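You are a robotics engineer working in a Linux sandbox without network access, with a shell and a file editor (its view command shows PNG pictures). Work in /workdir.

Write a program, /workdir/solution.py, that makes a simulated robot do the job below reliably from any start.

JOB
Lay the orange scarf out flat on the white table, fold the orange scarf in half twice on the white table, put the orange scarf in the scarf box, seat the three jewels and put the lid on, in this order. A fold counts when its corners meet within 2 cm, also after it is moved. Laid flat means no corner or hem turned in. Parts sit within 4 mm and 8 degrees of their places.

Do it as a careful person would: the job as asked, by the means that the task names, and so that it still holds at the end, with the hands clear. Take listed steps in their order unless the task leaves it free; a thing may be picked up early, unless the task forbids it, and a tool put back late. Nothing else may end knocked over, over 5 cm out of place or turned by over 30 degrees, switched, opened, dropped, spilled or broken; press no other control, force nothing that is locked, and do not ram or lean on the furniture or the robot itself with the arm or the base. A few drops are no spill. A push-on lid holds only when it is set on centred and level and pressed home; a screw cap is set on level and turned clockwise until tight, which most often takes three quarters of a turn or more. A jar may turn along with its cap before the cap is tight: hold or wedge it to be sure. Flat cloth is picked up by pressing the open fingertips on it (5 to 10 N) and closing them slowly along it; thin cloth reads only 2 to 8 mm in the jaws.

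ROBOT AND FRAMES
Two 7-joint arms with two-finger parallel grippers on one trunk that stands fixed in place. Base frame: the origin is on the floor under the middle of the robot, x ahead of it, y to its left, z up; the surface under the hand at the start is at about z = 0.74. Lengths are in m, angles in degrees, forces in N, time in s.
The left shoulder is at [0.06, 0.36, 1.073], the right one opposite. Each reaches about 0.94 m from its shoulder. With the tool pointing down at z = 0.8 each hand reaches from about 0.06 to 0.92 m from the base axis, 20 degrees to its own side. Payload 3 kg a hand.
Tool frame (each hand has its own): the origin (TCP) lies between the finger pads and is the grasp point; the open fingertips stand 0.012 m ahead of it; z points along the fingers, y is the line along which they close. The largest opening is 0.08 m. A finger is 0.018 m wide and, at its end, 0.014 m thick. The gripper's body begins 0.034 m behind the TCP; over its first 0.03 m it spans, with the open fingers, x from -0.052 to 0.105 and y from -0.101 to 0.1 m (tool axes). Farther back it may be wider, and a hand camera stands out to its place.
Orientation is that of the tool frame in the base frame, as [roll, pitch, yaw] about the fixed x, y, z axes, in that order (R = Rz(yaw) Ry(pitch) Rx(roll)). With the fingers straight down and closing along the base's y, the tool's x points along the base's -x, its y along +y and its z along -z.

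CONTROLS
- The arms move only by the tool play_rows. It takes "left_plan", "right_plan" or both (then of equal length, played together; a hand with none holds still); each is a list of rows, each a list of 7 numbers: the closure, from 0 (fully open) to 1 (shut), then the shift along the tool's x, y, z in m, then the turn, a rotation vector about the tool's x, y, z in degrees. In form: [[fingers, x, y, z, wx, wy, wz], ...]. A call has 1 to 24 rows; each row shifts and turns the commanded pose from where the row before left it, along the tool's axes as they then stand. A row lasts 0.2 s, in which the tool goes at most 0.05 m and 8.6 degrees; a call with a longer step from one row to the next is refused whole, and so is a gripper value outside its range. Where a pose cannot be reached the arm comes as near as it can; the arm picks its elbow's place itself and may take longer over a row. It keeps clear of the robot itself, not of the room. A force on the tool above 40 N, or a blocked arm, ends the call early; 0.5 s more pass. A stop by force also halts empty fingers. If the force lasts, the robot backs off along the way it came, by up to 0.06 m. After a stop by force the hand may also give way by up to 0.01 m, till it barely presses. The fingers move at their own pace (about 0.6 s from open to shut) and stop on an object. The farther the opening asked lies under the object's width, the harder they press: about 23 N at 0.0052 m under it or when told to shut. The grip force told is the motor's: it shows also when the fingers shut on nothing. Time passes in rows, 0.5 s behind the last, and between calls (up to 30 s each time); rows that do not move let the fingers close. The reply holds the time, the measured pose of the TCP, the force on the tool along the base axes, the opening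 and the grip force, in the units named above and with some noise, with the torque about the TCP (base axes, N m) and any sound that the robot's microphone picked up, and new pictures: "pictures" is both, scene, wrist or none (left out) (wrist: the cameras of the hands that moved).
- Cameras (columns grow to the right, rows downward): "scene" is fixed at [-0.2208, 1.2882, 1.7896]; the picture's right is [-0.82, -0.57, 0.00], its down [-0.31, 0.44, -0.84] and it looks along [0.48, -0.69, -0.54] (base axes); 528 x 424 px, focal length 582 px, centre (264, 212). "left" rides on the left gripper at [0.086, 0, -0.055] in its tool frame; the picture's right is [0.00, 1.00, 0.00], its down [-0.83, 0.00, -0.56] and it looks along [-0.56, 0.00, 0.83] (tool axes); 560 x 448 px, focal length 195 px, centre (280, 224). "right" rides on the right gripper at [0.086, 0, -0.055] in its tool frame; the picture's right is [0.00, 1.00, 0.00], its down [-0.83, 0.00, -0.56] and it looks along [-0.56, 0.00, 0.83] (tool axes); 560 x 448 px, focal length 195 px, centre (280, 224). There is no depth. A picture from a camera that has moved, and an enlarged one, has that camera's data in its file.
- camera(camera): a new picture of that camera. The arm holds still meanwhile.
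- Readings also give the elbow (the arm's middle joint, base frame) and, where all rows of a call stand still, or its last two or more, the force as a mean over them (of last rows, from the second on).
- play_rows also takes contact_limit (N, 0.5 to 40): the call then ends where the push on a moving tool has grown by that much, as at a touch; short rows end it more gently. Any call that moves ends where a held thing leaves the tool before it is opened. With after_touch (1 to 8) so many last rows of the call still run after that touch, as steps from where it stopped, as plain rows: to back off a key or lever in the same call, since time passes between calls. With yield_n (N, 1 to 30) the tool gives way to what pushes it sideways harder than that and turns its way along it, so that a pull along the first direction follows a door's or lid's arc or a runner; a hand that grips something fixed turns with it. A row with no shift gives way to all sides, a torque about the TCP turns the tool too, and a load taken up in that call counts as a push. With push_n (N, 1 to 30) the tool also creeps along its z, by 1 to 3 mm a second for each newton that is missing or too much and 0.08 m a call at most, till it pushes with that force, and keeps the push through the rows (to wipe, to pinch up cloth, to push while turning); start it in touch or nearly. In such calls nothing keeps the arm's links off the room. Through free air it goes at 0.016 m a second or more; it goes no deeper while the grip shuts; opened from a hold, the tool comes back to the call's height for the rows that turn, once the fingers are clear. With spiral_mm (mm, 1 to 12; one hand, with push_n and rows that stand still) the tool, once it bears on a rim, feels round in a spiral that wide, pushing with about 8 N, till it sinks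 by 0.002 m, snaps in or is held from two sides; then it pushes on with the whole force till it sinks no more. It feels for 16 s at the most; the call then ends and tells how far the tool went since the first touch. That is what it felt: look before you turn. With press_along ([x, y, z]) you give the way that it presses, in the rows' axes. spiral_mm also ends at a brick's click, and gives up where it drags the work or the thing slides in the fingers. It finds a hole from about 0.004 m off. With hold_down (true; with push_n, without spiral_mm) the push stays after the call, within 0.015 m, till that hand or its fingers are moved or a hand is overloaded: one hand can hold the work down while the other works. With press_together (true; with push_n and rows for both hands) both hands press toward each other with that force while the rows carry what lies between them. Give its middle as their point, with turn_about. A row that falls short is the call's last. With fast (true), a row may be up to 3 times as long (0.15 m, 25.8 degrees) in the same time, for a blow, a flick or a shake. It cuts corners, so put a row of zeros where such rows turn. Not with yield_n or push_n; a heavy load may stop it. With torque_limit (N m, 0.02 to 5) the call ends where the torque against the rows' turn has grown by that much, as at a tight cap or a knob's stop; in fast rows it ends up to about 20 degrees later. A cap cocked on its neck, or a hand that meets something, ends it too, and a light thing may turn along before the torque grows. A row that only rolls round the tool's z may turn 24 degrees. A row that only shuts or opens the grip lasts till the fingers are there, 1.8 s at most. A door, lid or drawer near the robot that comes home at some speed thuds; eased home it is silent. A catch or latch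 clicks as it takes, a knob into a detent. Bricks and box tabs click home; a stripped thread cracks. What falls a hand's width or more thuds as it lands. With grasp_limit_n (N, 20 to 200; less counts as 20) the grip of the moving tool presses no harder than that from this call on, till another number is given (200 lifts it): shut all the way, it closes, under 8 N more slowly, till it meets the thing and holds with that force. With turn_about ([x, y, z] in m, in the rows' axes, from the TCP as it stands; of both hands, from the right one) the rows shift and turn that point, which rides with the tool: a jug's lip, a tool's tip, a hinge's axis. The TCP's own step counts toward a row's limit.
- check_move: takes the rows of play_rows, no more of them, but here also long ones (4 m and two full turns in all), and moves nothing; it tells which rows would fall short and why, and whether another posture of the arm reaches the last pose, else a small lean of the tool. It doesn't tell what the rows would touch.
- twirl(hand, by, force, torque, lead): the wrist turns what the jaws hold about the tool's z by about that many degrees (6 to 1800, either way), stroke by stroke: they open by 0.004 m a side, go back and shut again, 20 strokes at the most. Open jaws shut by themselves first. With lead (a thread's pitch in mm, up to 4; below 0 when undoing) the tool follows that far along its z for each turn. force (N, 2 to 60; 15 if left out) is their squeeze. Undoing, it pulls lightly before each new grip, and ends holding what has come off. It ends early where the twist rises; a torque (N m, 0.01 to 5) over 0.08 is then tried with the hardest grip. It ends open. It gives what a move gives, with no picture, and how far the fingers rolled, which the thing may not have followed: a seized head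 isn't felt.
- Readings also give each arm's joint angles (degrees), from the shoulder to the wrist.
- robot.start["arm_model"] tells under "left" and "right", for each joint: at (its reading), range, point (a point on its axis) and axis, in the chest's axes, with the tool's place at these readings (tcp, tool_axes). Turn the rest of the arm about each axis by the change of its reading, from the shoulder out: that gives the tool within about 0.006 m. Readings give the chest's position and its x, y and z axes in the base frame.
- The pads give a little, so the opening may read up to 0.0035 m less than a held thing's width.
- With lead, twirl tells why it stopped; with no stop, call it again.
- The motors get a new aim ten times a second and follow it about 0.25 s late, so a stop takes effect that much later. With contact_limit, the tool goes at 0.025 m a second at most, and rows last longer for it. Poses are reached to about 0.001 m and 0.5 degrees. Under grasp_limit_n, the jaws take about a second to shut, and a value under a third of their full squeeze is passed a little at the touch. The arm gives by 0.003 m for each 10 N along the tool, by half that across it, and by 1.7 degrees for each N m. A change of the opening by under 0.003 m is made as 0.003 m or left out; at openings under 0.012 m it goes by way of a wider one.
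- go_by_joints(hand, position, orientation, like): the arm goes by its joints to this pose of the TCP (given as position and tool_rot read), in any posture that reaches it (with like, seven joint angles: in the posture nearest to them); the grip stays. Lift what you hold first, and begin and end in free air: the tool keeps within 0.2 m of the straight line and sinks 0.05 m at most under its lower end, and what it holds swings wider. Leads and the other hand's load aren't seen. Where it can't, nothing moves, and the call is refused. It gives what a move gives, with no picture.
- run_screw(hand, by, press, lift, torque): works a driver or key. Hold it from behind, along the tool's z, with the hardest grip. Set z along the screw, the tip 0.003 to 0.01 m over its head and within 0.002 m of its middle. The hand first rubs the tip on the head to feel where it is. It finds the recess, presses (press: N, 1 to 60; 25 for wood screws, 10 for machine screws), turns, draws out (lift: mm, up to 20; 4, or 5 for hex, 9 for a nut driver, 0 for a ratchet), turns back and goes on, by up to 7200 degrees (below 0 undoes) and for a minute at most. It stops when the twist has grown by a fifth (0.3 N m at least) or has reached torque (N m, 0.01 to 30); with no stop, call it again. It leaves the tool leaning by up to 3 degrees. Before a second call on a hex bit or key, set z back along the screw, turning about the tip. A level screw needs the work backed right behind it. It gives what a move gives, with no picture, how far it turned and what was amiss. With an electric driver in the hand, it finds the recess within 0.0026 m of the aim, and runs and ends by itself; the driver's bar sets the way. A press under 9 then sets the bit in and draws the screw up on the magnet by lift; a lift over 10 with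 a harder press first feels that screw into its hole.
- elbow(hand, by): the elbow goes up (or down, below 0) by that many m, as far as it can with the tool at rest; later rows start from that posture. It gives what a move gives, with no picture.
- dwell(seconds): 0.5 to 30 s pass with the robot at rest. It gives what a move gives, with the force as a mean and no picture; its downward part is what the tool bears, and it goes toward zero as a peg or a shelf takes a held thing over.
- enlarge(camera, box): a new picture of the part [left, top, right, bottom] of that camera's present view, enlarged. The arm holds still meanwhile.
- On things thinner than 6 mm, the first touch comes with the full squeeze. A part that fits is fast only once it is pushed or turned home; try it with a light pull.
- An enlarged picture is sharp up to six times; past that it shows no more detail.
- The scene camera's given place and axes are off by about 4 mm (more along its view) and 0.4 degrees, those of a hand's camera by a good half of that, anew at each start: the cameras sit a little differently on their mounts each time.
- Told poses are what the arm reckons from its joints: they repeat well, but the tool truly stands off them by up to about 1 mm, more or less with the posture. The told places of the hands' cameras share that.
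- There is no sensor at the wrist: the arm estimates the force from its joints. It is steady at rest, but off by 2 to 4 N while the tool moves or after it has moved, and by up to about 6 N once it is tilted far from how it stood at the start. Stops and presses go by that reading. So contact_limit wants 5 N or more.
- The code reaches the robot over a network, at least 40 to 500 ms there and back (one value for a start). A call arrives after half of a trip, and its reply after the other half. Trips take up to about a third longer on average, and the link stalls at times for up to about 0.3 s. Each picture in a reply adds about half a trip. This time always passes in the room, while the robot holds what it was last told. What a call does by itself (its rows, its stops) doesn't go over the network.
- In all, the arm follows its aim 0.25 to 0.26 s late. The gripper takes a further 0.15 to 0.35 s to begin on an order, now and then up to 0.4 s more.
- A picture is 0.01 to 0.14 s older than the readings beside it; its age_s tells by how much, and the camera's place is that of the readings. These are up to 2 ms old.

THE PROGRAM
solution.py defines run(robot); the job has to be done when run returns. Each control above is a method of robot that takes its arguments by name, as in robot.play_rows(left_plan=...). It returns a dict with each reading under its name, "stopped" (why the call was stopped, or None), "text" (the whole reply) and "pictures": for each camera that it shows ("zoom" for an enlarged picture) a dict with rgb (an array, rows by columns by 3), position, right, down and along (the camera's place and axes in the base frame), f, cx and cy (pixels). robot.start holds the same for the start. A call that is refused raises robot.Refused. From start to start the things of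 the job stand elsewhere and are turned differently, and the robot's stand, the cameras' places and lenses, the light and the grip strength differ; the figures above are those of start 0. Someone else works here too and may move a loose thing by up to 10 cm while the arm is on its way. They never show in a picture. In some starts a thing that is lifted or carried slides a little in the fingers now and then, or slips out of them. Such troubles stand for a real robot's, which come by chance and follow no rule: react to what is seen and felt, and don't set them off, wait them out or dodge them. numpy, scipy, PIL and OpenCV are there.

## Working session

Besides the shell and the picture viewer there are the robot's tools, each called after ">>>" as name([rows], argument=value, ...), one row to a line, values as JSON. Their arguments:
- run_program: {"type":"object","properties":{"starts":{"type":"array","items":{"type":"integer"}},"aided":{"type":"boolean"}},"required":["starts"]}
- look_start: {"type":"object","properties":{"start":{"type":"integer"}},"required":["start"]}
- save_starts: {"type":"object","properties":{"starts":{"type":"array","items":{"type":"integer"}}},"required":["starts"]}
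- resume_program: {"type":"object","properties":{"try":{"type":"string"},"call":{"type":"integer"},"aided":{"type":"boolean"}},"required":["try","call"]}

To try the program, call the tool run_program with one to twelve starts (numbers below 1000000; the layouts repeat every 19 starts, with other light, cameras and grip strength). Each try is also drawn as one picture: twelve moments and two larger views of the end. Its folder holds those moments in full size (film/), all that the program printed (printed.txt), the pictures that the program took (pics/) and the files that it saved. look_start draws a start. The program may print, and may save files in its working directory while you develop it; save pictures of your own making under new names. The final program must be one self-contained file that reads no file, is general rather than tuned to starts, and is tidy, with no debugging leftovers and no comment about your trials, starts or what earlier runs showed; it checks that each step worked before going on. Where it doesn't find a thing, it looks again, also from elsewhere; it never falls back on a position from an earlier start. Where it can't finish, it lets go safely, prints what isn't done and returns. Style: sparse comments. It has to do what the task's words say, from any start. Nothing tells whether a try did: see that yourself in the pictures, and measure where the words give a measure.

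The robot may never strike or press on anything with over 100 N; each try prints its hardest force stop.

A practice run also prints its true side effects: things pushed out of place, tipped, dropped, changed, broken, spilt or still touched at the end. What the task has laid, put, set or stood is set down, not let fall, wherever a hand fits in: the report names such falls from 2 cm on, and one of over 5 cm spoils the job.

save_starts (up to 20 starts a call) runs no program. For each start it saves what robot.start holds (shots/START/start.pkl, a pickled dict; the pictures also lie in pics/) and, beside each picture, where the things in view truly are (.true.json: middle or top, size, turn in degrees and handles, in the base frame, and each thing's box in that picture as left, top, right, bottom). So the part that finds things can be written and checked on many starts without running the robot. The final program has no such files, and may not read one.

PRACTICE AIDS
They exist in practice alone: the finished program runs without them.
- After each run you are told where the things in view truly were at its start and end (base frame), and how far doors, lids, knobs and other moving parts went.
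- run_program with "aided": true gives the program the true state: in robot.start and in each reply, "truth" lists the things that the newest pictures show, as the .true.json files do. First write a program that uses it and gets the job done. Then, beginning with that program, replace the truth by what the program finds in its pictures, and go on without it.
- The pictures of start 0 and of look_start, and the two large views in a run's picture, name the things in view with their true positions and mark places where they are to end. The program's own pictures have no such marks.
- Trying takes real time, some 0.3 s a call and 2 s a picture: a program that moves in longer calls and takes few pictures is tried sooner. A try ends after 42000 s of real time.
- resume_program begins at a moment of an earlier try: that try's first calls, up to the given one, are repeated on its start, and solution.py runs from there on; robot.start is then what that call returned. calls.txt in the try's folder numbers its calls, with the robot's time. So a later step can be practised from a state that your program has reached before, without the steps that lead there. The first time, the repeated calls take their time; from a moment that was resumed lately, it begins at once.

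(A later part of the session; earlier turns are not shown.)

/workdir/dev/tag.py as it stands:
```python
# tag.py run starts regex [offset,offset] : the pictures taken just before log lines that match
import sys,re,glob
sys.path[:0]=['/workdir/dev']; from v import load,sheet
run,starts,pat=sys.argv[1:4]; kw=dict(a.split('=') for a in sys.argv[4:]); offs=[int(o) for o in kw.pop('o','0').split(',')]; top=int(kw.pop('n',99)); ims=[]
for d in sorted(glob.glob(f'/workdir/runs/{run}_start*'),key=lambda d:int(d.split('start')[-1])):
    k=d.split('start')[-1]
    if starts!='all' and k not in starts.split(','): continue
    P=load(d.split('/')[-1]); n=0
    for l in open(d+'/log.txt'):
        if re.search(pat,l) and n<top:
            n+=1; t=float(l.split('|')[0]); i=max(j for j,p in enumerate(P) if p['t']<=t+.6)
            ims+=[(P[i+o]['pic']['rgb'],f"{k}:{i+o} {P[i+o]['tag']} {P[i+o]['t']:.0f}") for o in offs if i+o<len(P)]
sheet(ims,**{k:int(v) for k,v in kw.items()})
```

```bash
cd /workdir && grep -hE 'insert lid|spiral lid|pressed lid' runs/0{15,26,32,34}_start*/log.txt | sed -E 's/, /,/g; s/([^0-9])0\./\1./g' | cut -c1-170 | tail -32; python3 dev/tag.py 034 70,71,78,79 'insert lid' cols=4 w=500
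```

```text
  625|73 insert lid [.6167,.3367] [.6173,.3372,.8048,24.3993,-.2,.2] .0182 ([.616,.337,.789],24.0,0) ([.616,.336,.763],-156.0,0)
  634|73 pressed lid -.0006 ([.616,.337,.789],24.0,0) ([.616,.336,.763],-156.0,0)
  671|54 insert lid [.7044,.3798] [.7048,.38,.8042,20.4,.2,.0] .0188 ([.704,.38,.789],-160.0,0) ([.704,.38,.763],20.0,0)
  679|54 pressed lid .0002 ([.704,.38,.789],-160.0,0) ([.704,.38,.763],20.0,0)
  749|67 insert lid [.6593,.3579] [.66,.3582,.8044,-12.4003,.2,-.1] .0186 ([.659,.358,.79],-13.0,0) ([.659,.358,.763],-12.0,0)
  758|67 pressed lid -.0002 ([.659,.358,.789],-13.0,0) ([.659,.358,.763],-12.0,0)
  770|77 insert lid [.6267,.3612] [.6264,.3608,.8048,-67.2002,-.1,.1] .0182 ([.626,.362,.789],-67.0,0) ([.626,.361,.763],113.0,0)
  780|78 pressed lid -.0008 ([.627,.362,.789],-67.0,0) ([.626,.361,.763],113.0,0)
  764|63 insert lid [.6117,.3313] [.6127,.3313,.8049,24.7,.3,.0] .0181 ([.612,.331,.789],-155.0,0) ([.611,.331,.763],-155.0,0)
  773|63 pressed lid -.0003 ([.612,.331,.789],-155.0,0) ([.612,.331,.763],-155.0,0)
  643|52 insert lid [.6894,.3757] [.6897,.3759,.8249,-130.6,-.2,.0] -.0019 ([.69,.376,.808],-129.0,0) ([.689,.375,.763],49.0,0)
  660|54 spiral lid [.69,.3798,.8201,-129.514,-.5002,1.5999] .0029 ([.692,.381,.805],-133.0,6) ([.703,.345,.763],51.0,0)
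 1018|112 insert lid [.6972,.3976] [.6976,.3974,.8255,-12.5,.0,-.1] -.0025 ([.696,.398,.807],-14.0,0) ([.697,.398,.763],168.0,0)
 1027|114 spiral lid [.6947,.3974,.815,-11.4175,1.0002,-.9998] .008 ([.695,.398,.798],-13.0,5) ([.698,.397,.763],167.0,0)
 1038|115 pressed lid .0096 ([.695,.398,.798],-13.0,5) ([.698,.397,.763],167.0,0)
```

View /workdir/pics/a.png

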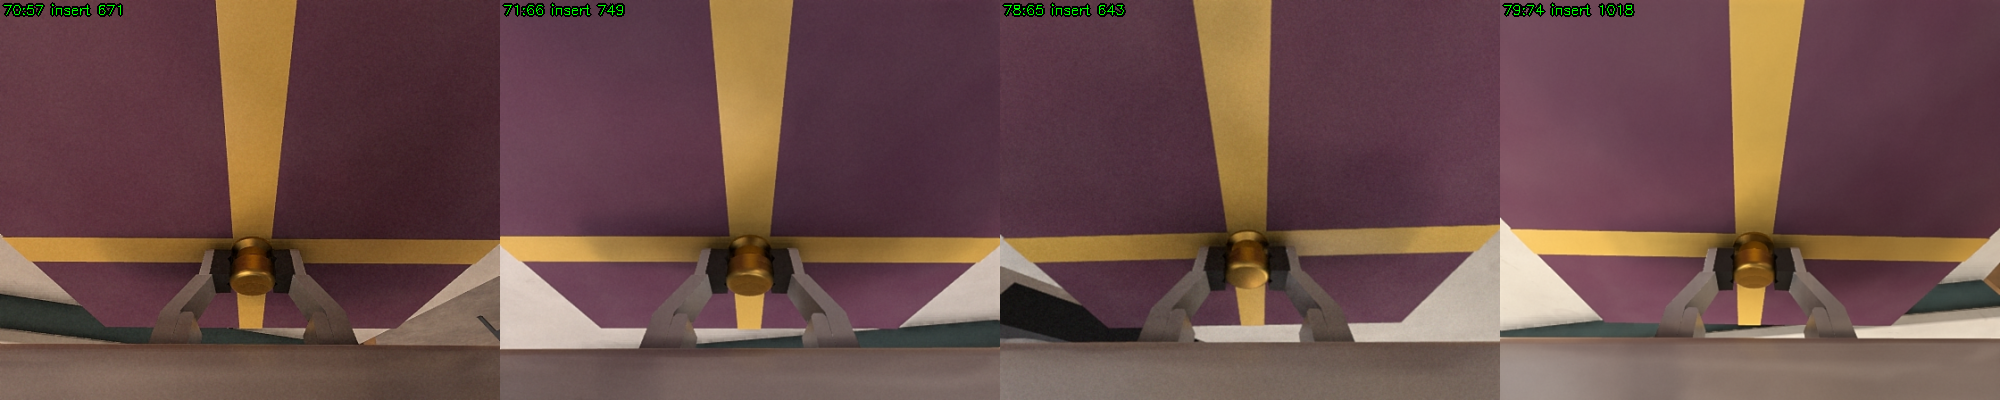

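```bash
cd /workdir && cat dev/ap2.py; python3 dev/ap2.py 034 | cut -c1-200; python3 dev/ap2.py 032 | cut -c1-200
```

```text
import sys,re,glob,numpy as np
def T(l): return np.array(eval(re.search(r' T (\[\[.*\]\]) ',l).group(1)))
for d in sorted(glob.glob(f'/workdir/runs/{sys.argv[1]}_start*')):
    L=[l for l in open(d+'/log.txt') if ' T [[' in l or ' tip ' in l]; out=[]
    for i,l in enumerate(L):
        if ' tip ' in l:
            xy=np.array(eval(re.search(r'tip (\[.*\])',l).group(1))); c=T(L[i-1]) if ' T [[' in L[i-1] else None
            if c is not None: dd=np.linalg.norm(c[:,:2]-xy,axis=1); pick='pick%3d/z%2d'%(dd.min()*1e3,c[dd.argmin(),2]*1e3-741)
        if ' apex ' in l and ' apex ' not in L[i-2]:
            c=T(l); a=np.array(eval(re.search(r'apex (\[.*?\])',l).group(1))); o=np.argsort(np.linalg.norm(c[:,:2]-a,axis=1))
            w=next((m for m in L[i:] if 'watch' in m),None); ar=w.split()[2] if w else '?'
            print(d[-2:],l.split()[0],pick,'first',((c[o[0],:2]-a)*1e3).astype(int),'second',((c[o[1],:2]-a)*1e3).astype(int),'z',(c[o[:2],2]*1e3-741).astype(int),'->',ar)
69 243|25 pick 21/z 1 first [-1  3] second [-70 -95] z [3 2] -> 0.709
69 372|41 pick 12/z 0 first [-12   8] second [-10  17] z [ 0 10] -> 0.498
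69 472|52 pick 16/z17 first [3 0] second [-49  -2] z [0 8] -> 0.839
70 182|21 pick 21/z 0 first [0 1] second [-33   6] z [1 0] -> 1.004
71 163|18 pick 73/z 9 first [1 0] second [ -40 -136] z [ 0 15] -> 0.5
71 292|35 pick 20/z 0 first [2 3] second [-55 -32] z [0 0] -> 0.944
72 353|43 pick 12/z 0 first [-4  7] second [-112   19] z [8 0] -> 0.988
73 178|21 pick 64/z18 first [6 6] second [-116  113] z [0 0] -> 0.881
73 574|62 pick 16/z 0 first [0 2] second [-132 -114] z [5 0] -> 1.002
73 828|118 pick152/z 0 first [0 2] second [ -9 -20] z [3 0] -> ?
74 210|22 pick 30/z 0 first [1 4] second [-191   88] z [2 7] -> 0.687
74 301|34 pick 23/z 0 first [2 1] second [-32   3] z [0 0] -> 0.538
74 399|44 pick 25/z11 first [1 5] second [-20 -10] z [ 0 10] -> 0.532
74 494|55 pick 22/z 5 first [-2 11] second [-10  11] z [5 0] -> 0.453
74 599|75 pick 30/z 5 first [-1  2] second [-19   7] z [7 0] -> 0.487
74 687|98 pick 23/z11 first [-2  2] second [-15  -5] z [11  0] -> 0.493
74 778|124 pick 24/z 7 first [-3 13] second [-15  13] z [0 0] -> ?
75 201|17 pick 21/z 0 first [0 3] second [-52   6] z [3 1] -> 0.499
75 315|31 pick 24/z14 first [-2  4] second [-46   2] z [10  0] -> 0.495
75 421|44 pick 23/z12 first [-4  2] second [-93 -12] z [10  0] -> 0.936
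76 201|22 pick 57/z32 first [ 1 -1] second [-6 60] z [1 0] -> 0.527
76 295|34 pick 20/z 0 first [2 0] second [-82 -21] z [0 2] -> 0.975
77 212|22 pick 17/z 0 first [0 2] second [-7 -9] z [6 1] -> 0.485
77 324|37 pick 28/z 0 first [1 3] second [-18   5] z [5 7] -> 0.5
77 418|47 pick 29/z 0 first [3 5] second [-94 -80] z [0 1] -> 0.96
78 205|22 pick 23/z 0 first [0 1] second [-38   4] z [4 0] -> 1.011
79 254|22 pick 26/z 0 first [0 1] second [-22 -13] z [3 1] -> 0.473
79 386|40 pick 25/z 0 first [0 9] second [-51  -5] z [0 0] -> 0.883
80 156|21 pick 17/z 0 first [-1  1] second [-8 23] z [0 9] -> 0.502
80 248|32 pick 28/z 0 first [-5  4] second [-50 -21] z [9 0] -> 0.942
80 762|90 pick 13/z 0 first [-5 24] second [-85 -46] z [0 6] -> 0.767
80 861|117 pick 25/z 0 first [-6  8] second [-61 -12] z [9 3] -> ?
57 191|28 pick 58/z32 first [2 3] second [ -59 -118] z [0 0] -> 0.327
57 373|70 pick 21/z 0 first [2 1] second [-99 -50] z [0 4] -> ?
58 229|29 pick 17/z 0 first [-1  1] second [-2  2] z [5 3] -> 0.907
59 166|27 pick 22/z 0 first [-26  15] second [-29  20] z [11  0] -> 0.537
59 273|55 pick 25/z 0 first [-1  4] second [-13  22] z [1 2] -> 0.457
60 178|19 pick 28/z 0 first [0 0] second [-150  -58] z [3 0] -> 0.931
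60 457|71 pick 16/z 0 first [2 7] second [-42 -21] z [0 0] -> ?
61 188|31 pick 17/z 0 first [-56  16] second [-60  55] z [ 0 13] -> 0.623
61 297|59 pick117/z 3 first [ 6 -3] second [-105   76] z [0 0] -> 0.897
62 333|51 pick 41/z11 first [2 0] second [-44  22] z [0 0] -> 0.49
63 168|19 pick 16/z 1 first [2 1] second [-27  17] z [0 2] -> 0.491
63 262|44 pick 24/z 0 first [1 1] second [-32   7] z [1 0] -> 0.452
63 352|64 pick 26/z 0 first [1 2] second [-67 -25] z [1 0] -> 0.885
64 219|36 pick 72/z 9 first [-15   4] second [ -5 146] z [28  3] -> 0.842
64 316|59 pick 23/z 0 first [0 3] second [-111  -41] z [0 0] -> 0.806
65 176|24 pick110/z35 first [0 2] second [-127   70] z [0 4] -> 0.865
66 212|36 pick 23/z 0 first [-2  0] second [-52  -6] z [5 0] -> 0.93
67 144|22 pick 31/z 2 first [2 1] second [-34 -28] z [0 9] -> 0.789
68 170|26 pick 72/z 9 first [1 0] second [-60  75] z [0 4] -> 0.78
```

```bash
cd /workdir; wc -l src/*.py; ls; ls dev exp old; cat build.sh
```

```text
  387 src/a_base.py
  168 src/b_rig.py
  388 src/c_table.py
  457 src/d_scarf.py
   34 src/dev.py
 1434 total
__pycache__
build.sh
dev
exp
old
pics
runs
shots
solution.py
src
start0
dev:
ap2.py
apex.py
c1.py
c2.py
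cc.py
cor.py
e1.py
e10.py
e2.py
e3.py
e4.py
e5.py
e6.py
e7.py
e8.py
e9.py
f1.py
feas.py
flat.py
ik.py
ik2.py
ik3.py
lay.py
lg.sh
lib0.py
lib1.py
m1.py
mock.py
mont.py
rect.py
s.py
t1.py
t2.py
t3.py
t4.py
t5.py
t6.py
t7.py
t8.py
tag.py
top.py
v.py
v1.py
v2.py
v3.py
v4.py
v5.py
vis.py

exp:
e_exp.py
e_probe.py
e_probe2.py
e_z_031.py
state10.pkl
state70.pkl

old:
src_014
src_015
src_031
src_032
src_034
#!/bin/bash
cd /workdir
cat src/a_base.py src/dev.py src/b_rig.py src/c_table.py src/d_scarf.py $(ls src/e_*.py 2>/dev/null) > /tmp/full.py
if [ "$1" = final ]; then cat src/a_base.py src/b_rig.py src/c_table.py src/d_scarf.py $(ls src/e_*.py 2>/dev/null) | grep -v '#D$' > solution.py; else cp /tmp/full.py solution.py; fi
python3 -m py_compile solution.py && wc -l solution.py
```

```bash
cd /workdir; cat src/a_base.py
```

```text
"""Lays the scarf flat, folds it twice, packs it with the three jewels and closes the box."""
import cv2
import numpy as np
from scipy import ndimage
from scipy.optimize import least_squares
from scipy.spatial import cKDTree
from scipy.spatial.transform import Rotation
from scipy.stats import theilslopes

HANDS = ('left', 'right')
SIDE = {'left': 1, 'right': -1}
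OTHER = {'left': 'right', 'right': 'left'}
OPEN = 0.08
TIP = 0.012
CAMERA_OFFSET = 0.086
REACH = 0.785
WIDE, FULL = (105, 0, 455, 280), (0, 0, 560, 448)
CARRY = 0.062

TABLE = 0.74
TABLE_SIZE = (0.51, 1.28)
SCARF = 0.35
BOX_SIZE, BOX_TOP = np.array([0.222, 0.278]), TABLE + 0.046
LID_SIZE, LID_TOP = np.array([0.231, 0.287]), TABLE + 0.020
INSERT_TOP = TABLE + 0.029
INSIDE, INSIDE_SIZE, BOX_FLOOR = (0.0, -0.028), (0.212, 0.212), TABLE + 0.004
POCKETS = {'ring': (-0.068, 0.108), 'round brooch': (0.0, 0.108), 'square brooch': (0.068, 0.108)}
WIDTH = {'ring': 0.029, 'round brooch': 0.040, 'square brooch': 0.028, 'lid': 0.025}
HEIGHT = {'ring': 0.024, 'round brooch': 0.018, 'square brooch': 0.017, 'lid': 0.043}
DEPTH = {'ring': 0.013, 'round brooch': 0.008, 'square brooch': 0.008, 'lid': 0.018}


class Trouble(Exception):
    """A step did not work out."""


# ---------------------------------------------------------------- geometry

def unit(v):
    return np.asarray(v, float) / np.linalg.norm(v)


def heading(v):
    return float(np.degrees(np.arctan2(v[1], v[0])))


def toward(yaw):
    return np.array([np.cos(np.radians(yaw)), np.sin(np.radians(yaw))])


def span(p, q):
    return np.linalg.norm(np.asarray(p)[..., :2] - np.asarray(q)[..., :2], axis=-1)


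def nearest(angle, to, period=360):
    return to + (angle - to + period / 2) % period - period / 2


def raised(xy, z):
    xy = np.asarray(xy, float)
    return np.concatenate([xy, np.broadcast_to(z, xy.shape[:-1])[..., None]], -1)


def shoulder(hand):
    return np.array([0.06, 0.36 * SIDE[hand]])


def reaches(hand, xy, beyond=0.0):
    """Whether a hand gets to a place on the table with its fingers down; tilted, it gets a little beyond."""
    return span(xy, shoulder(hand)) < REACH + beyond


def easy_yaw(hand, xy):
    """The yaw at which the wrist is in the middle of its range."""
    return heading(np.asarray(xy)[:2] - shoulder(hand)) - 45 * SIDE[hand]


def tool_axes(pose):
    return Rotation.from_euler('ZXY', [pose[3], pose[5], 180 - pose[4]], degrees=True).as_matrix()


def within_reach(hand, xy, z, yaw, lean=0.0):
    """A pose whose fingers point outward just as far as the arm needs to get there."""
    away = toward(heading(np.asarray(xy) - shoulder(hand)) - yaw)
    for tilt in range(0, 44, 2):
        pose = np.array([*xy, z, yaw, lean + tilt * away[0], tilt * away[1]])
        fingers = tool_axes(pose)[:, 2]
        wrist = pose[:3] - 0.21 * fingers - raised(shoulder(hand), 1.073)
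        if np.hypot(wrist @ fingers, np.linalg.norm(np.cross(wrist, fingers)) - 0.088) < 0.7:
            break
    return dict(xy=xy, z=z, yaw=yaw, lean=pose[4], roll=pose[5])


class Frame:
    """A place and a turn on the table."""

    def __init__(self, xy, yaw=0.0):
        self.xy, self.yaw = np.array(xy[:2], float), float(yaw)
        self.axes = np.array([toward(yaw), toward(yaw + 90)])

    def at(self, a, b):
        return self.xy + np.stack(np.broadcast_arrays(a, b), -1) @ self.axes

    def local(self, points):
        return (np.asarray(points)[..., :2] - self.xy) @ self.axes.T

    def distance(self, points, size):
        beyond = np.abs(self.local(points)) - np.asarray(size) / 2
        return np.linalg.norm(np.maximum(beyond, 0), axis=-1) + np.minimum(beyond.max(-1), 0)

    def turning_to(self, other):
        """Frames that lead to the other one; they shift in the first half of the turn."""
        return [Frame(self.xy + min(2 * part, 1) * (other.xy - self.xy), self.yaw + part * (other.yaw - self.yaw))
                for part in np.linspace(0, 1, 2 + int(abs(other.yaw - self.yaw) / 7.5))]

    def border(self, size):
        along, end = np.linspace(-0.5, 0.5, 25), np.full(25, 0.5)
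        return self.at(np.r_[along, along, end, -end] * size[0], np.r_[end, -end, along, along] * size[1])

    def grid(self, size, step):
        a, b = (np.arange(-s / 2, s / 2, step) + step / 2 for s in size)
        return self.at(a[:, None], b[None, :])


def rectangle(points, yaw=None):
    """The smallest rectangle round the points: its first axis is the one nearest yaw, or the short one."""
    centre, size, angle = cv2.minAreaRect((points * 1000).astype(np.float32))
    size = np.array(size) / 1000
    swap = size[0] > size[1] if yaw is None else abs(nearest(angle, yaw, 180) - yaw) > 45
    if swap:
        size, angle = size[::-1], angle + 90
    return Frame(np.array(centre) / 1000, nearest(angle, yaw or 0, 180)), size


# ---------------------------------------------------------------- vision

class View:
    """A picture with its camera, and with the table's colour made neutral."""

    def __init__(self, picture, white, mount):
        self.rgb = cv2.GaussianBlur((picture['rgb'] / white).astype(np.float32), (0, 0), 0.7)
        self.focal = picture['f']
        self.centre = np.array([picture['cx'], picture['cy']]) - 0.5
        self.told = (np.array(picture['position'], float),
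                     np.array([picture['right'], picture['down'], picture['along']], float).T)
        self.set_mount(mount)

    def set_mount(self, mount):
        origin, axes = self.told
        self.origin = origin + axes @ mount[:3]
        self.axes = axes @ Rotation.from_rotvec(mount[3:]).as_matrix()

    def pixel(self, points):
        local = (points - self.origin) @ self.axes
        return self.centre + self.focal * local[..., :2] / np.maximum(local[..., 2:], 1e-4)

    def ray(self, pixels):
        return raised((pixels - self.centre) / self.focal, 1.0) @ self.axes.T

    def on_level(self, pixels, z):
        ray = self.ray(pixels)
        return self.origin[:2] + ray[..., :2] * ((z - self.origin[2]) / ray[..., 2])[..., None]

    def sample(self, points):
        """The colours at a grid of points; black where they are out of view."""
        pixels = np.clip(self.pixel(points), -9, 9999).astype(np.float32)
        return cv2.remap(self.rgb, pixels[..., 0], pixels[..., 1], cv2.INTER_LINEAR)


def table_white(picture):
    """The colour cast of a picture from above, read off the table top."""
    view = View(picture, np.ones(3), np.zeros(6))
    pixels = view.sample(raised(Frame((0.63, 0.7 * view.origin[1])).grid((0.38, 0.6), 0.004), TABLE)).reshape(-1, 3)
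    pale = pixels[(pixels.min(1) > 0.64 * pixels.max(1)) & (pixels.max(1) < 252)]
    return np.median(pale / pale[:, :1], 0)


class Colours:
    """Colour classes of a white-balanced picture."""

    def __init__(self, rgb):
        red, green, blue = np.moveaxis(rgb + 2.0, -1, 0)
        self.seen = rgb.sum(-1) > 0
        self.warmth = warmth = 1 - blue / red
        hue = (green - blue) / np.maximum(red - blue, 1)
        lit = red > 22
        yellow = np.interp(red, (235, 254), (0.57, 0.67))  # overexposed orange looks yellower
        self.orange = lit & (warmth > 0.4) & (hue > 0.3) & (hue < yellow)
        self.bleached = (red > 248) & (warmth > 0.28) & (hue > 0.3) & (hue < 0.8)
        self.gold = lit & (warmth > 0.42) & (hue >= yellow + 0.02) & (hue < 0.9)
        self.red = lit & (green < 0.82 * red) & (abs(blue - green) < 0.22 * (red - green))
        self.pink = (red > 130) & (green > 0.6 * red) & (green < 0.88 * red) & (blue > green)
        self.teal = (green > 1.4 * red) & (green > 45)
        self.purple = (green < 0.8 * red) & (blue - green > 0.35 * (red - green))
        self.warm = (warmth > 0.15) & (hue > 0.25) & (hue < 0.9)


def disc(radius):
    return cv2.getStructuringElement(cv2.MORPH_ELLIPSE, (2 * max(1, round(radius)) + 1,) * 2)


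def morph(mask, operation, radius):
    return cv2.morphologyEx(mask.astype(np.uint8), operation, disc(radius)).astype(bool)


def blobs(mask, least):
    """The connected parts of a mask that have at least so many cells, the largest first."""
    labels, _ = ndimage.label(mask)
    sizes = np.bincount(labels.ravel())[1:]
    return [labels == i + 1 for i in np.argsort(-sizes) if sizes[i] >= least]


def convex(mask):
    hull = cv2.convexHull(cv2.findNonZero(mask.astype(np.uint8)))
    return cv2.fillConvexPoly(np.zeros(mask.shape, np.uint8), hull, 1).astype(bool)


def cloth_mask(rgb, step):
    colours = Colours(rgb)
    core = morph(colours.orange | colours.bleached, cv2.MORPH_OPEN, 0.002 / step)
    parts = blobs(morph(core, cv2.MORPH_CLOSE, 0.009 / step), 4e-4 / step ** 2)
    body = max(parts, key=lambda part: (part & colours.orange).sum(), default=np.zeros_like(core))
    if (body & colours.orange).sum() < 3e-4 / step ** 2:
        return np.zeros_like(core)
    fringe = morph(body, cv2.MORPH_DILATE, 0.012 / step) & colours.warm
    jewel = morph(colours.gold & (colours.warmth > 0.5) & ~colours.bleached, cv2.MORPH_OPEN, 0.001 / step)
    mask = morph((body & core) | (fringe & ~jewel), cv2.MORPH_OPEN, 0.001 / step)
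    return ndimage.binary_fill_holes(blobs(morph(mask, cv2.MORPH_CLOSE, 0.008 / step), 1)[0])


def table_border(view, frame, width, depth):
    """How far along the frame's first axis the bright table top begins."""
    grid = frame.grid((depth, width), 0.001)
    rgb = view.sample(raised(grid, TABLE))
    light = rgb.min(-1)
    rise = np.where((rgb[6:, :, 0] > 0) & (rgb[:-6, :, 0] > 0), light[6:] - light[:-6], 0)
    profile = np.median(rise, 1)
    if profile.max() < 20:
        raise Trouble('the edge of the table was not seen')
    return frame.local(grid[3:-3, 0][profile > 0.7 * profile.max()])[:, 0].mean()


def rim_pixels(view, frame, size, top, reach):
    """Pixels on the outline of a purple cuboid, with the side and the height of each."""
    found = []
    blur = 14
    step = 2.5 * np.linalg.norm(raised(frame.xy, top) - view.origin) / view.focal / (blur - 2)
    inward = np.arange(reach + blur * step, -reach - blur * step, -step)
    for axis in (0, 1):
        for sign in (-1, 1):
            wall_shows = sign * frame.local(view.origin)[axis] > size[axis] / 2
            z = TABLE if wall_shows else top
            across = sign * (size[axis] / 2 + inward)[None, :]
            along = np.linspace(-0.42, 0.42, 28)[:, None] * size[1 - axis]
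            points = raised(frame.at(*((across, along) if axis == 0 else (along, across))), z)
            rgb = view.sample(points)
            colours = Colours(rgb)
            for line, green, purple, seen in zip(points, rgb[..., 1], colours.purple, colours.seen):
                first = np.argmax(purple)
                if not blur < first < len(line) - blur or not seen[first - blur:first + blur + 1].all():
                    continue
                drop = np.maximum(-np.diff(green[first - blur:first + blur + 1]), 0) ** 2
                if green[first - blur] > 1.3 * green[first + blur]:
                    edge = first - blur + 0.5 + drop @ np.arange(len(drop)) / drop.sum()
                    found.append([*view.pixel(line[0] + edge * (line[1] - line[0])), z, axis, sign])
    return np.array(found).reshape(-1, 5)


def rim_errors(view, rim, frame, size):
    axis = rim[:, 3].astype(int)
    local = frame.local(view.on_level(rim[:, :2], rim[:, 2]))
    return rim[:, 4] * local[np.arange(len(rim)), axis] - size[axis] / 2


def fit_cuboid(view, frame, size, top):
    """Refines the place of the box or the lid on its outline; None if the outline does not fit."""
    for reach in (0.04, 0.015, 0.008):
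        rim = rim_pixels(view, frame, size, top, reach)
        if min((rim[:, 3] == axis).sum() for axis in (0, 1)) < 16:
            return None
        fit = least_squares(lambda v: rim_errors(view, rim, Frame(v, v[2]), size), [*frame.xy, frame.yaw],
                            loss='soft_l1', f_scale=0.002, x_scale=[1, 1, 400])
        frame = Frame(fit.x, fit.x[2])
    return frame if np.median(np.abs(fit.fun)) < 0.004 and len(rim) > 50 else None


def find_cuboids(view, area):
    """The box and the lid among the purple things on the table."""
    step, found = 0.003, {}
    grid = area.grid(TABLE_SIZE, step)
    purple = Colours(view.sample(raised(grid, TABLE + 0.03))).purple
    purple = sum(blobs(purple, 12), np.zeros_like(purple))
    for group in blobs(morph(purple, cv2.MORPH_DILATE, 0.03 / step), 0.02 / step ** 2):
        blob = group & purple
        frame, size = rectangle(grid[blob])
        if np.abs(size - LID_SIZE).max() > 0.05:
            continue
        solid = blob.sum() * step ** 2 > 0.55 * size.prod()
        frame = fit_cuboid(view, frame, *((LID_SIZE, LID_TOP) if solid else (BOX_SIZE, BOX_TOP)))
        if frame:
            found['lid' if solid else 'box'] = frame
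    return found


def turned_to_insert(view, box):
    """The box's frame with its second axis toward the insert."""
    def warmth(end):
        strip = Frame(box.at(0, end * 0.1), box.yaw).grid((0.16, 0.04), 0.003)
        colours = Colours(view.sample(raised(strip, INSERT_TOP)))
        return np.median(colours.warmth[~colours.purple])
    return box if warmth(1) > warmth(-1) else Frame(box.xy, box.yaw + 180)


def find_jewels(view, grid, step, floor=TABLE, allowed=True):
    """The jewels that show on a grid over the table, as the points that each covers."""
    colours = Colours(view.sample(raised(grid, floor + 0.016)))
    found = {}

    def take(name, mask, least, most):
        mask = mask & allowed
        for group in blobs(morph(mask, cv2.MORPH_DILATE, 0.004 / step), least / step ** 2):
            blob = convex(group & mask)
            if least < blob.sum() * step ** 2 < most and (group & mask).sum() > 0.2 * blob.sum():
                found[name] = grid[blob]
                return

    red = morph((colours.red | colours.pink) & allowed, cv2.MORPH_OPEN, 0.002 / step)
    cloth = morph(colours.orange, cv2.MORPH_OPEN, 0.004 / step)
    take('round brooch', morph(colours.teal, cv2.MORPH_OPEN, 0.002 / step), 3e-4, 16e-4)
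    take('square brooch', red, 2e-4, 9e-4)
    take('ring', colours.gold & ~morph(red, cv2.MORPH_DILATE, 0.016 / step) & ~morph(cloth, cv2.MORPH_CLOSE, 0.008 / step),
         3.5e-4, 16e-4)
    return found


def sharpness(points, tip, radius):
    """The share of a disc round the tip that the cloth covers: a quarter at a flat corner."""
    return (span(points, tip) < radius).sum() * 1e-6 / (np.pi * radius ** 2)


def inward(points, tip):
    return unit(points[span(points, tip) < 0.05].mean(0) - tip)


class Sheet:
    """The scarf from above: its points a millimetre apart, and the four straight sides that fit its outline."""

    CORNERS = NEAR_LEFT, NEAR_RIGHT, FAR_RIGHT, FAR_LEFT = (-1, 1), (-1, -1), (1, -1), (1, 1)

    def __init__(self, points):
        self.points = points
        self.frame, self.size = rectangle(points, 0)
        self.area = len(points) * 1e-6
        local = self.frame.local(points)
        sides = {(axis, sign): self.fit_side(local, axis, sign) for axis in (0, 1) for sign in (-1, 1)}
        self.corner, self.tip, self.missing = {}, {}, {}
        for key in self.CORNERS:
            (a, b), (c, d) = sides[0, key[0]], sides[1, key[1]]
            self.corner[key] = self.frame.at(*np.linalg.lstsq([[1, -a], [-c, 1]], [b, d], rcond=None)[0])
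            self.tip[key] = points[np.argmax(local @ key)]
            self.missing[key] = span(points, self.corner[key]).min()
        self.middle = np.mean(list(self.corner.values()), 0)
        self.sides = np.array([span(self.corner[key], self.corner[self.CORNERS[i - 3]]) for i, key in enumerate(self.CORNERS)])

    def fit_side(self, local, axis, sign):
        places = np.linspace(-0.38, 0.38, 15) * self.size[1 - axis]
        outmost = [sign * (sign * local[np.abs(local[:, 1 - axis] - place) < 0.002, axis]).max(initial=-1) for place in places]
        return theilslopes(outmost, places)[:2]

    def midway(self, axis, sign, inset):
        """The point halfway along one of the sides, so far inside it."""
        local = self.frame.local(self.points)
        out, along = local[:, axis] * sign, local[:, 1 - axis]
        strip = along[np.abs(out - out.max() + 0.05) < 0.015]
        half = (strip.min() + strip.max()) / 2
        depth = sign * (out[np.abs(along - half) < 0.01].max(initial=0) - inset)
        return self.frame.at(*((depth, half) if axis == 0 else (half, depth)))

    def matches(self, size, slack):
        """Whether the near, right, far and left side are as long as those of a rectangle, with all its corners there."""
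        return (np.abs(self.sides - np.tile(size[::-1], 2)).max() < slack and max(self.missing.values()) < slack
                and self.area > (1 - 3 * slack) * np.prod(size))

    def has_near_hem(self, slack):
        ends = self.tip[self.NEAR_LEFT], self.tip[self.NEAR_RIGHT]
        return (self.area > 0.6 * SCARF ** 2 and -slack < span(*ends) - SCARF < 0.02 and abs(heading(ends[0] - ends[1]) - 90) < 25
                and cKDTree(self.points[::7]).query(np.linspace(*ends, 30))[0].max() < 0.015)
```

```bash
cd /workdir; cat src/b_rig.py src/dev.py
```

```text
# ---------------------------------------------------------------- arms

class Rig:
    """Moves the hands and takes pictures.

    A pose is x, y, z, yaw, lean, roll and the gap of the jaws. With the three angles at zero the
    fingers point down and the camera is on the robot's side; lean tips the hand over its camera.
    """

    KEYS = ('x', 'y', 'z', 'yaw', 'lean', 'roll', 'gap')

    def __init__(self, robot):
        self.robot = robot
        self.pose, self.axes, self.width, self.joints, self.white = {}, {}, {}, {}, {}
        self.mount = {hand: np.zeros(6) for hand in HANDS}
        self.read(robot.start)
        if not self.pose: self.read(robot.dwell(seconds=0.5))  #D
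        self.gap = dict(self.width)
        self.gap = {h: 0 if w < 0.01 else w for h, w in self.width.items()}  #D

    def read(self, reply):
        D.reply(reply)  #D
        for hand in HANDS:
            if hand + '_position' not in reply: continue  #D
            position = np.array(reply[hand + '_position'], float)
            turn = Rotation.from_euler('xyz', reply[hand + '_tool_rot'], degrees=True)
            yaw, roll, pitch = turn.as_euler('ZXY', degrees=True)
            before = self.pose[hand][3] if hand in self.pose else easy_yaw(hand, position)
            self.pose[hand] = np.array([*position, nearest(yaw, before), 180 - pitch % 360, roll])
            self.axes[hand] = turn.as_matrix()
            self.width[hand], self.joints[hand] = reply[hand + '_grip_width'], reply[hand + '_joint angles']
        return reply

    def changed(self, pose, target):
        pose = pose.copy()
        for key, value in target.items():
            pose[slice(2) if key == 'xy' else self.KEYS.index(key)] = value
        return pose

    def plan(self, legs):
        hands = [hand for hand in HANDS if any(hand in leg for leg in legs)]
        now = {hand: np.append(self.pose[hand], self.gap[hand]) for hand in hands}
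        axes = dict(self.axes)
        rows, poses = {hand: [] for hand in hands}, {hand: [] for hand in hands}
        for leg in legs:
            change, count = {}, leg.get('rows', 1)
            for hand in hands:
                change[hand] = move = self.changed(now[hand], leg.get(hand, {})) - now[hand]
                count = max(count, np.linalg.norm(move[:3]) / leg.get('step', 0.048),
                            np.hypot(abs(move[3]) + abs(move[5]), move[4]) / 8.3)
            count = int(np.ceil(count - 1e-6))
            for hand in hands:
                for _ in range(count):
                    now[hand] = now[hand] + change[hand] / count
                    turned = tool_axes(now[hand])
                    shift = axes[hand].T @ change[hand][:3] / count
                    turn = Rotation.from_matrix(axes[hand].T @ turned).as_rotvec(degrees=True)
                    rows[hand].append([float(v) for v in (np.clip(1 - now[hand][6] / OPEN, 0, 1), *shift, *turn)])
                    poses[hand].append(now[hand])
                    axes[hand] = turned
        return rows, poses

    def send(self, rows, goals, **options):
        try:
            reply = self.robot.play_rows(**{f'{hand}_plan': plan for hand, plan in rows.items()}, **options)
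        except self.robot.Refused as refusal:
            raise Trouble(f'a move was refused ({refusal})') from refusal
        for hand, goal in goals.items():
            self.pose[hand][3] = (self.pose[hand][3] + goal[3]) / 2  # the yaw is counted on through a half turn
            self.gap[hand] = round(max(goal[6], 0.0), 5)
        return self.read(reply)['stopped']

    def off_by(self, goals):
        errors = np.abs([self.pose[hand] - goal[:6] for hand, goal in goals.items()])
        return max(errors[:, :3].max(), errors[:, 3:].max() / 400)

    def play(self, *legs, **options):
        """Plays legs of the form {hand: {key: value}, 'step': m a row, 'rows': at least so many}.

        With options a stop is an outcome and is returned; without, a stop or a missed pose is a Trouble.
        """
        rows, poses = self.plan(legs)
        total = len(next(iter(rows.values())))
        for first in range(0, total, 24):
            last = min(first + 24, total) - 1
            goals = {hand: poses[hand][last] for hand in rows}
            stopped = self.send({hand: plan[first:last + 1] for hand, plan in rows.items()}, goals, **options)
            if not stopped and 'push_n' not in options and 0.008 < self.off_by(goals) < 0.04:
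                rest, _ = self.plan([{hand: dict(zip(self.KEYS, goal)) for hand, goal in goals.items()}])
                stopped = self.send(rest, goals, **options)
            if stopped and options:
                return stopped
            if stopped:
                raise Trouble(stopped)
            if 'push_n' not in options and self.off_by(goals) > 0.012:
                raise Trouble('a hand did not reach its pose')
        return None

    def go(self, hand, **target):
        self.play({hand: target})

    def rise(self, hand, z):
        if self.pose[hand][2] < z - 0.005:
            self.go(hand, z=z)

    def swing(self, hand, like, **target):
        """Takes a hand by its joints through the air to a pose, in the posture nearest the given one."""
        goal = self.changed(np.append(self.pose[hand], self.gap[hand]), target)
        turn = Rotation.from_matrix(tool_axes(goal)).as_euler('xyz', degrees=True)
        before = self.joints[hand]  #D
        try:
            reply = self.robot.go_by_joints(hand=hand, position=goal[:3].tolist(), orientation=turn.tolist(),
                                            like=[float(angle) for angle in like])
        except self.robot.Refused as refusal:
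            raise Trouble(f'the {hand} arm could not change its posture ({refusal})') from refusal
        self.pose[hand][3] = goal[3]
        if self.read(reply)['stopped']:
            raise Trouble(reply['stopped'])
        D.log('swing', hand, np.array(before).astype(int), np.array(self.joints[hand]).astype(int))  #D

    def twisted(self, hand):
        """Whether the elbow has swung far round or the wrist has flipped over."""
        joints = self.joints[hand]
        return abs(joints[0] + SIDE[hand] * heading(self.pose[hand][:2] - shoulder(hand))) > 70 or abs(joints[4]) > 80

    def untwist(self, hand):
        """Brings an arm with an empty hand back to its ordinary posture, high over the table's edge."""
        if not self.twisted(hand):
            return
        x, y, z = self.pose[hand][:3]
        try:
            self.play(*[{hand: leg} for leg in (dict(z=0.87), dict(x=max(x, 0.5), z=0.96)) if leg['z'] > z] or [{hand: {}}])
        except Trouble:
            if self.pose[hand][2] < 0.87:
                raise
        self.swing(hand, [0, 0, 0, 140, 0, 55, 0], xy=(0.52, 0.34 * SIDE[hand]), z=1.05, yaw=0, lean=0, roll=0)

    def travel(self, hand, xy, z, yaw, gap=OPEN):
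        """Takes an empty hand over the things on the table to a pose."""
        self.untwist(hand)
        legs = [{hand: dict(z=0.87)}] if self.pose[hand][2] < 0.86 else []
        self.play(*legs, {hand: dict(within_reach(hand, xy, z, yaw), gap=gap)})

    def park(self, *hands):
        for hand in hands:
            self.untwist(hand)
        goal = {hand: dict(xy=(0.36, 0.6 * SIDE[hand]), z=1.05, yaw=0, lean=0, roll=0, gap=OPEN) for hand in hands
                if span(self.pose[hand], (0.36, 0.6 * SIDE[hand])) > 0.02}
        low = {hand: dict(z=0.9) for hand in goal if self.pose[hand][2] < 0.87}
        if goal:
            self.play(*([low] if low else []), goal)

    def look(self, hand, box=WIDE, around=None, radius=0.0):
        """An enlarged picture of a part of the hand camera's view, or of a ball round a point."""
        if around is not None:
            local = self.axes[hand].T @ (around - self.pose[hand][:3]) - (CAMERA_OFFSET, 0, -0.055)
            right, down, along = local[1], local @ (-0.83, 0, -0.56), local @ (-0.56, 0, 0.83)
            half = np.clip(230 * radius / along, 40, 224) * np.array([1.25, 1.0])
            middle = np.clip(np.array([280, 224]) + 195 * np.array([right, down]) / along, half, (560, 448) - half)
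            box = (*(middle - half), *(middle + half))
        picture = self.robot.enlarge(camera=hand, box=[int(v) for v in box])
        D.picture(picture, hand, self)  #D
        picture = picture['pictures']['zoom']
        if hand not in self.white:
            self.white[hand] = table_white(picture)
        return View(picture, self.white[hand], self.mount[hand])


import os, pickle, sys, time  #D
class Dev:  #D
    def __init__(s):  #D
        s.truth, s.t, s.pics, s.cap = {}, 0, [], 125  #D
        try: s.start = int(os.getcwd().split('start')[-1])  #D
        except ValueError: s.start = 0  #D
        s.var = s.start // 19; s.tab = 0.024; s.t0 = time.time()  #D
    def log(s, *a):  #D
        f = lambda v: np.round(v, 4).tolist() if isinstance(v, (np.ndarray, float, np.floating)) else v  #D
        print(f'{s.t:5.0f}|{(time.time() - s.t0) / 60:.0f}', *map(f, a), file=open('log.txt', 'a'))  #D
    def reply(s, r):  #D
        s.t = r.get('clock', s.t); s.last = r  #D
        if time.time() - s.t0 > s.cap * 60: s.cap = 1e9; s.log('CAP'); raise SystemExit  #D
        if r.get('truth'): s.truth = {**s.truth, **{t['name']: t for t in r['truth']}}  #D
        ex = [x[:170] for x in r.get('text', '').split('\n') if not x.startswith(('left_', 'right_', 'chest', 'clock', 'left joints allow', 'right joints allow', 'stops so far')) and 'changed by as much as was asked' not in x]  #D
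        if ex and s.t and 'zoom' not in r.get('pictures', {}): s.log('   TEXT', ex)  #D
    def picture(s, r, hand, rig):  #D
        s.reply(r)  #D
        s.pics.append(dict(pic=r['pictures']['zoom'], tag=sys._getframe(2).f_code.co_name, hand=hand, t=s.t, truth=s.truth, pose=dict(rig.pose), mount=rig.mount[hand], white=rig.white.get(hand)))  #D
        pickle.dump(s.pics[-1], open('log.pkl', 'ab'))  #D
    def cloth(s, tag, *a):  #D
        t = s.truth.get('orange scarf', {}); c = np.array(t.get('own_corners', [[0, 0, 0]] * 4))  #D
        d = sorted(int(1000 * np.linalg.norm(c[i] - c[j])) for i in range(4) for j in range(i))  #D
        s.log(tag, *a, 'T', str(t.get('own_corners')).replace(' ', '').replace('0.', '.'), t.get('lies_open'), 'd', str(d).replace(' ', ''))  #D
    def trouble(s, trouble, rig):  #D
        import traceback; s.log('TROUBLE', trouble, [f.name for f in traceback.extract_tb(sys.exc_info()[2])], {h: p.round(3).tolist() for h, p in rig.pose.items()}, rig.width)  #D
    def true(s, name):  #D
        t = s.truth.get({'ring': 'scarf ring', 'box': 'scarf box', 'lid': 'scarf box lid'}.get(name, name), {})  #D
        return t.get('centre'), t.get('yaw'), t.get('tilt')  #D
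D = Dev()  #D
def print(*a, _p=print, **k):  #D
    _p(*a, **{'file': open('log.txt', 'a'), **k})  #D
```

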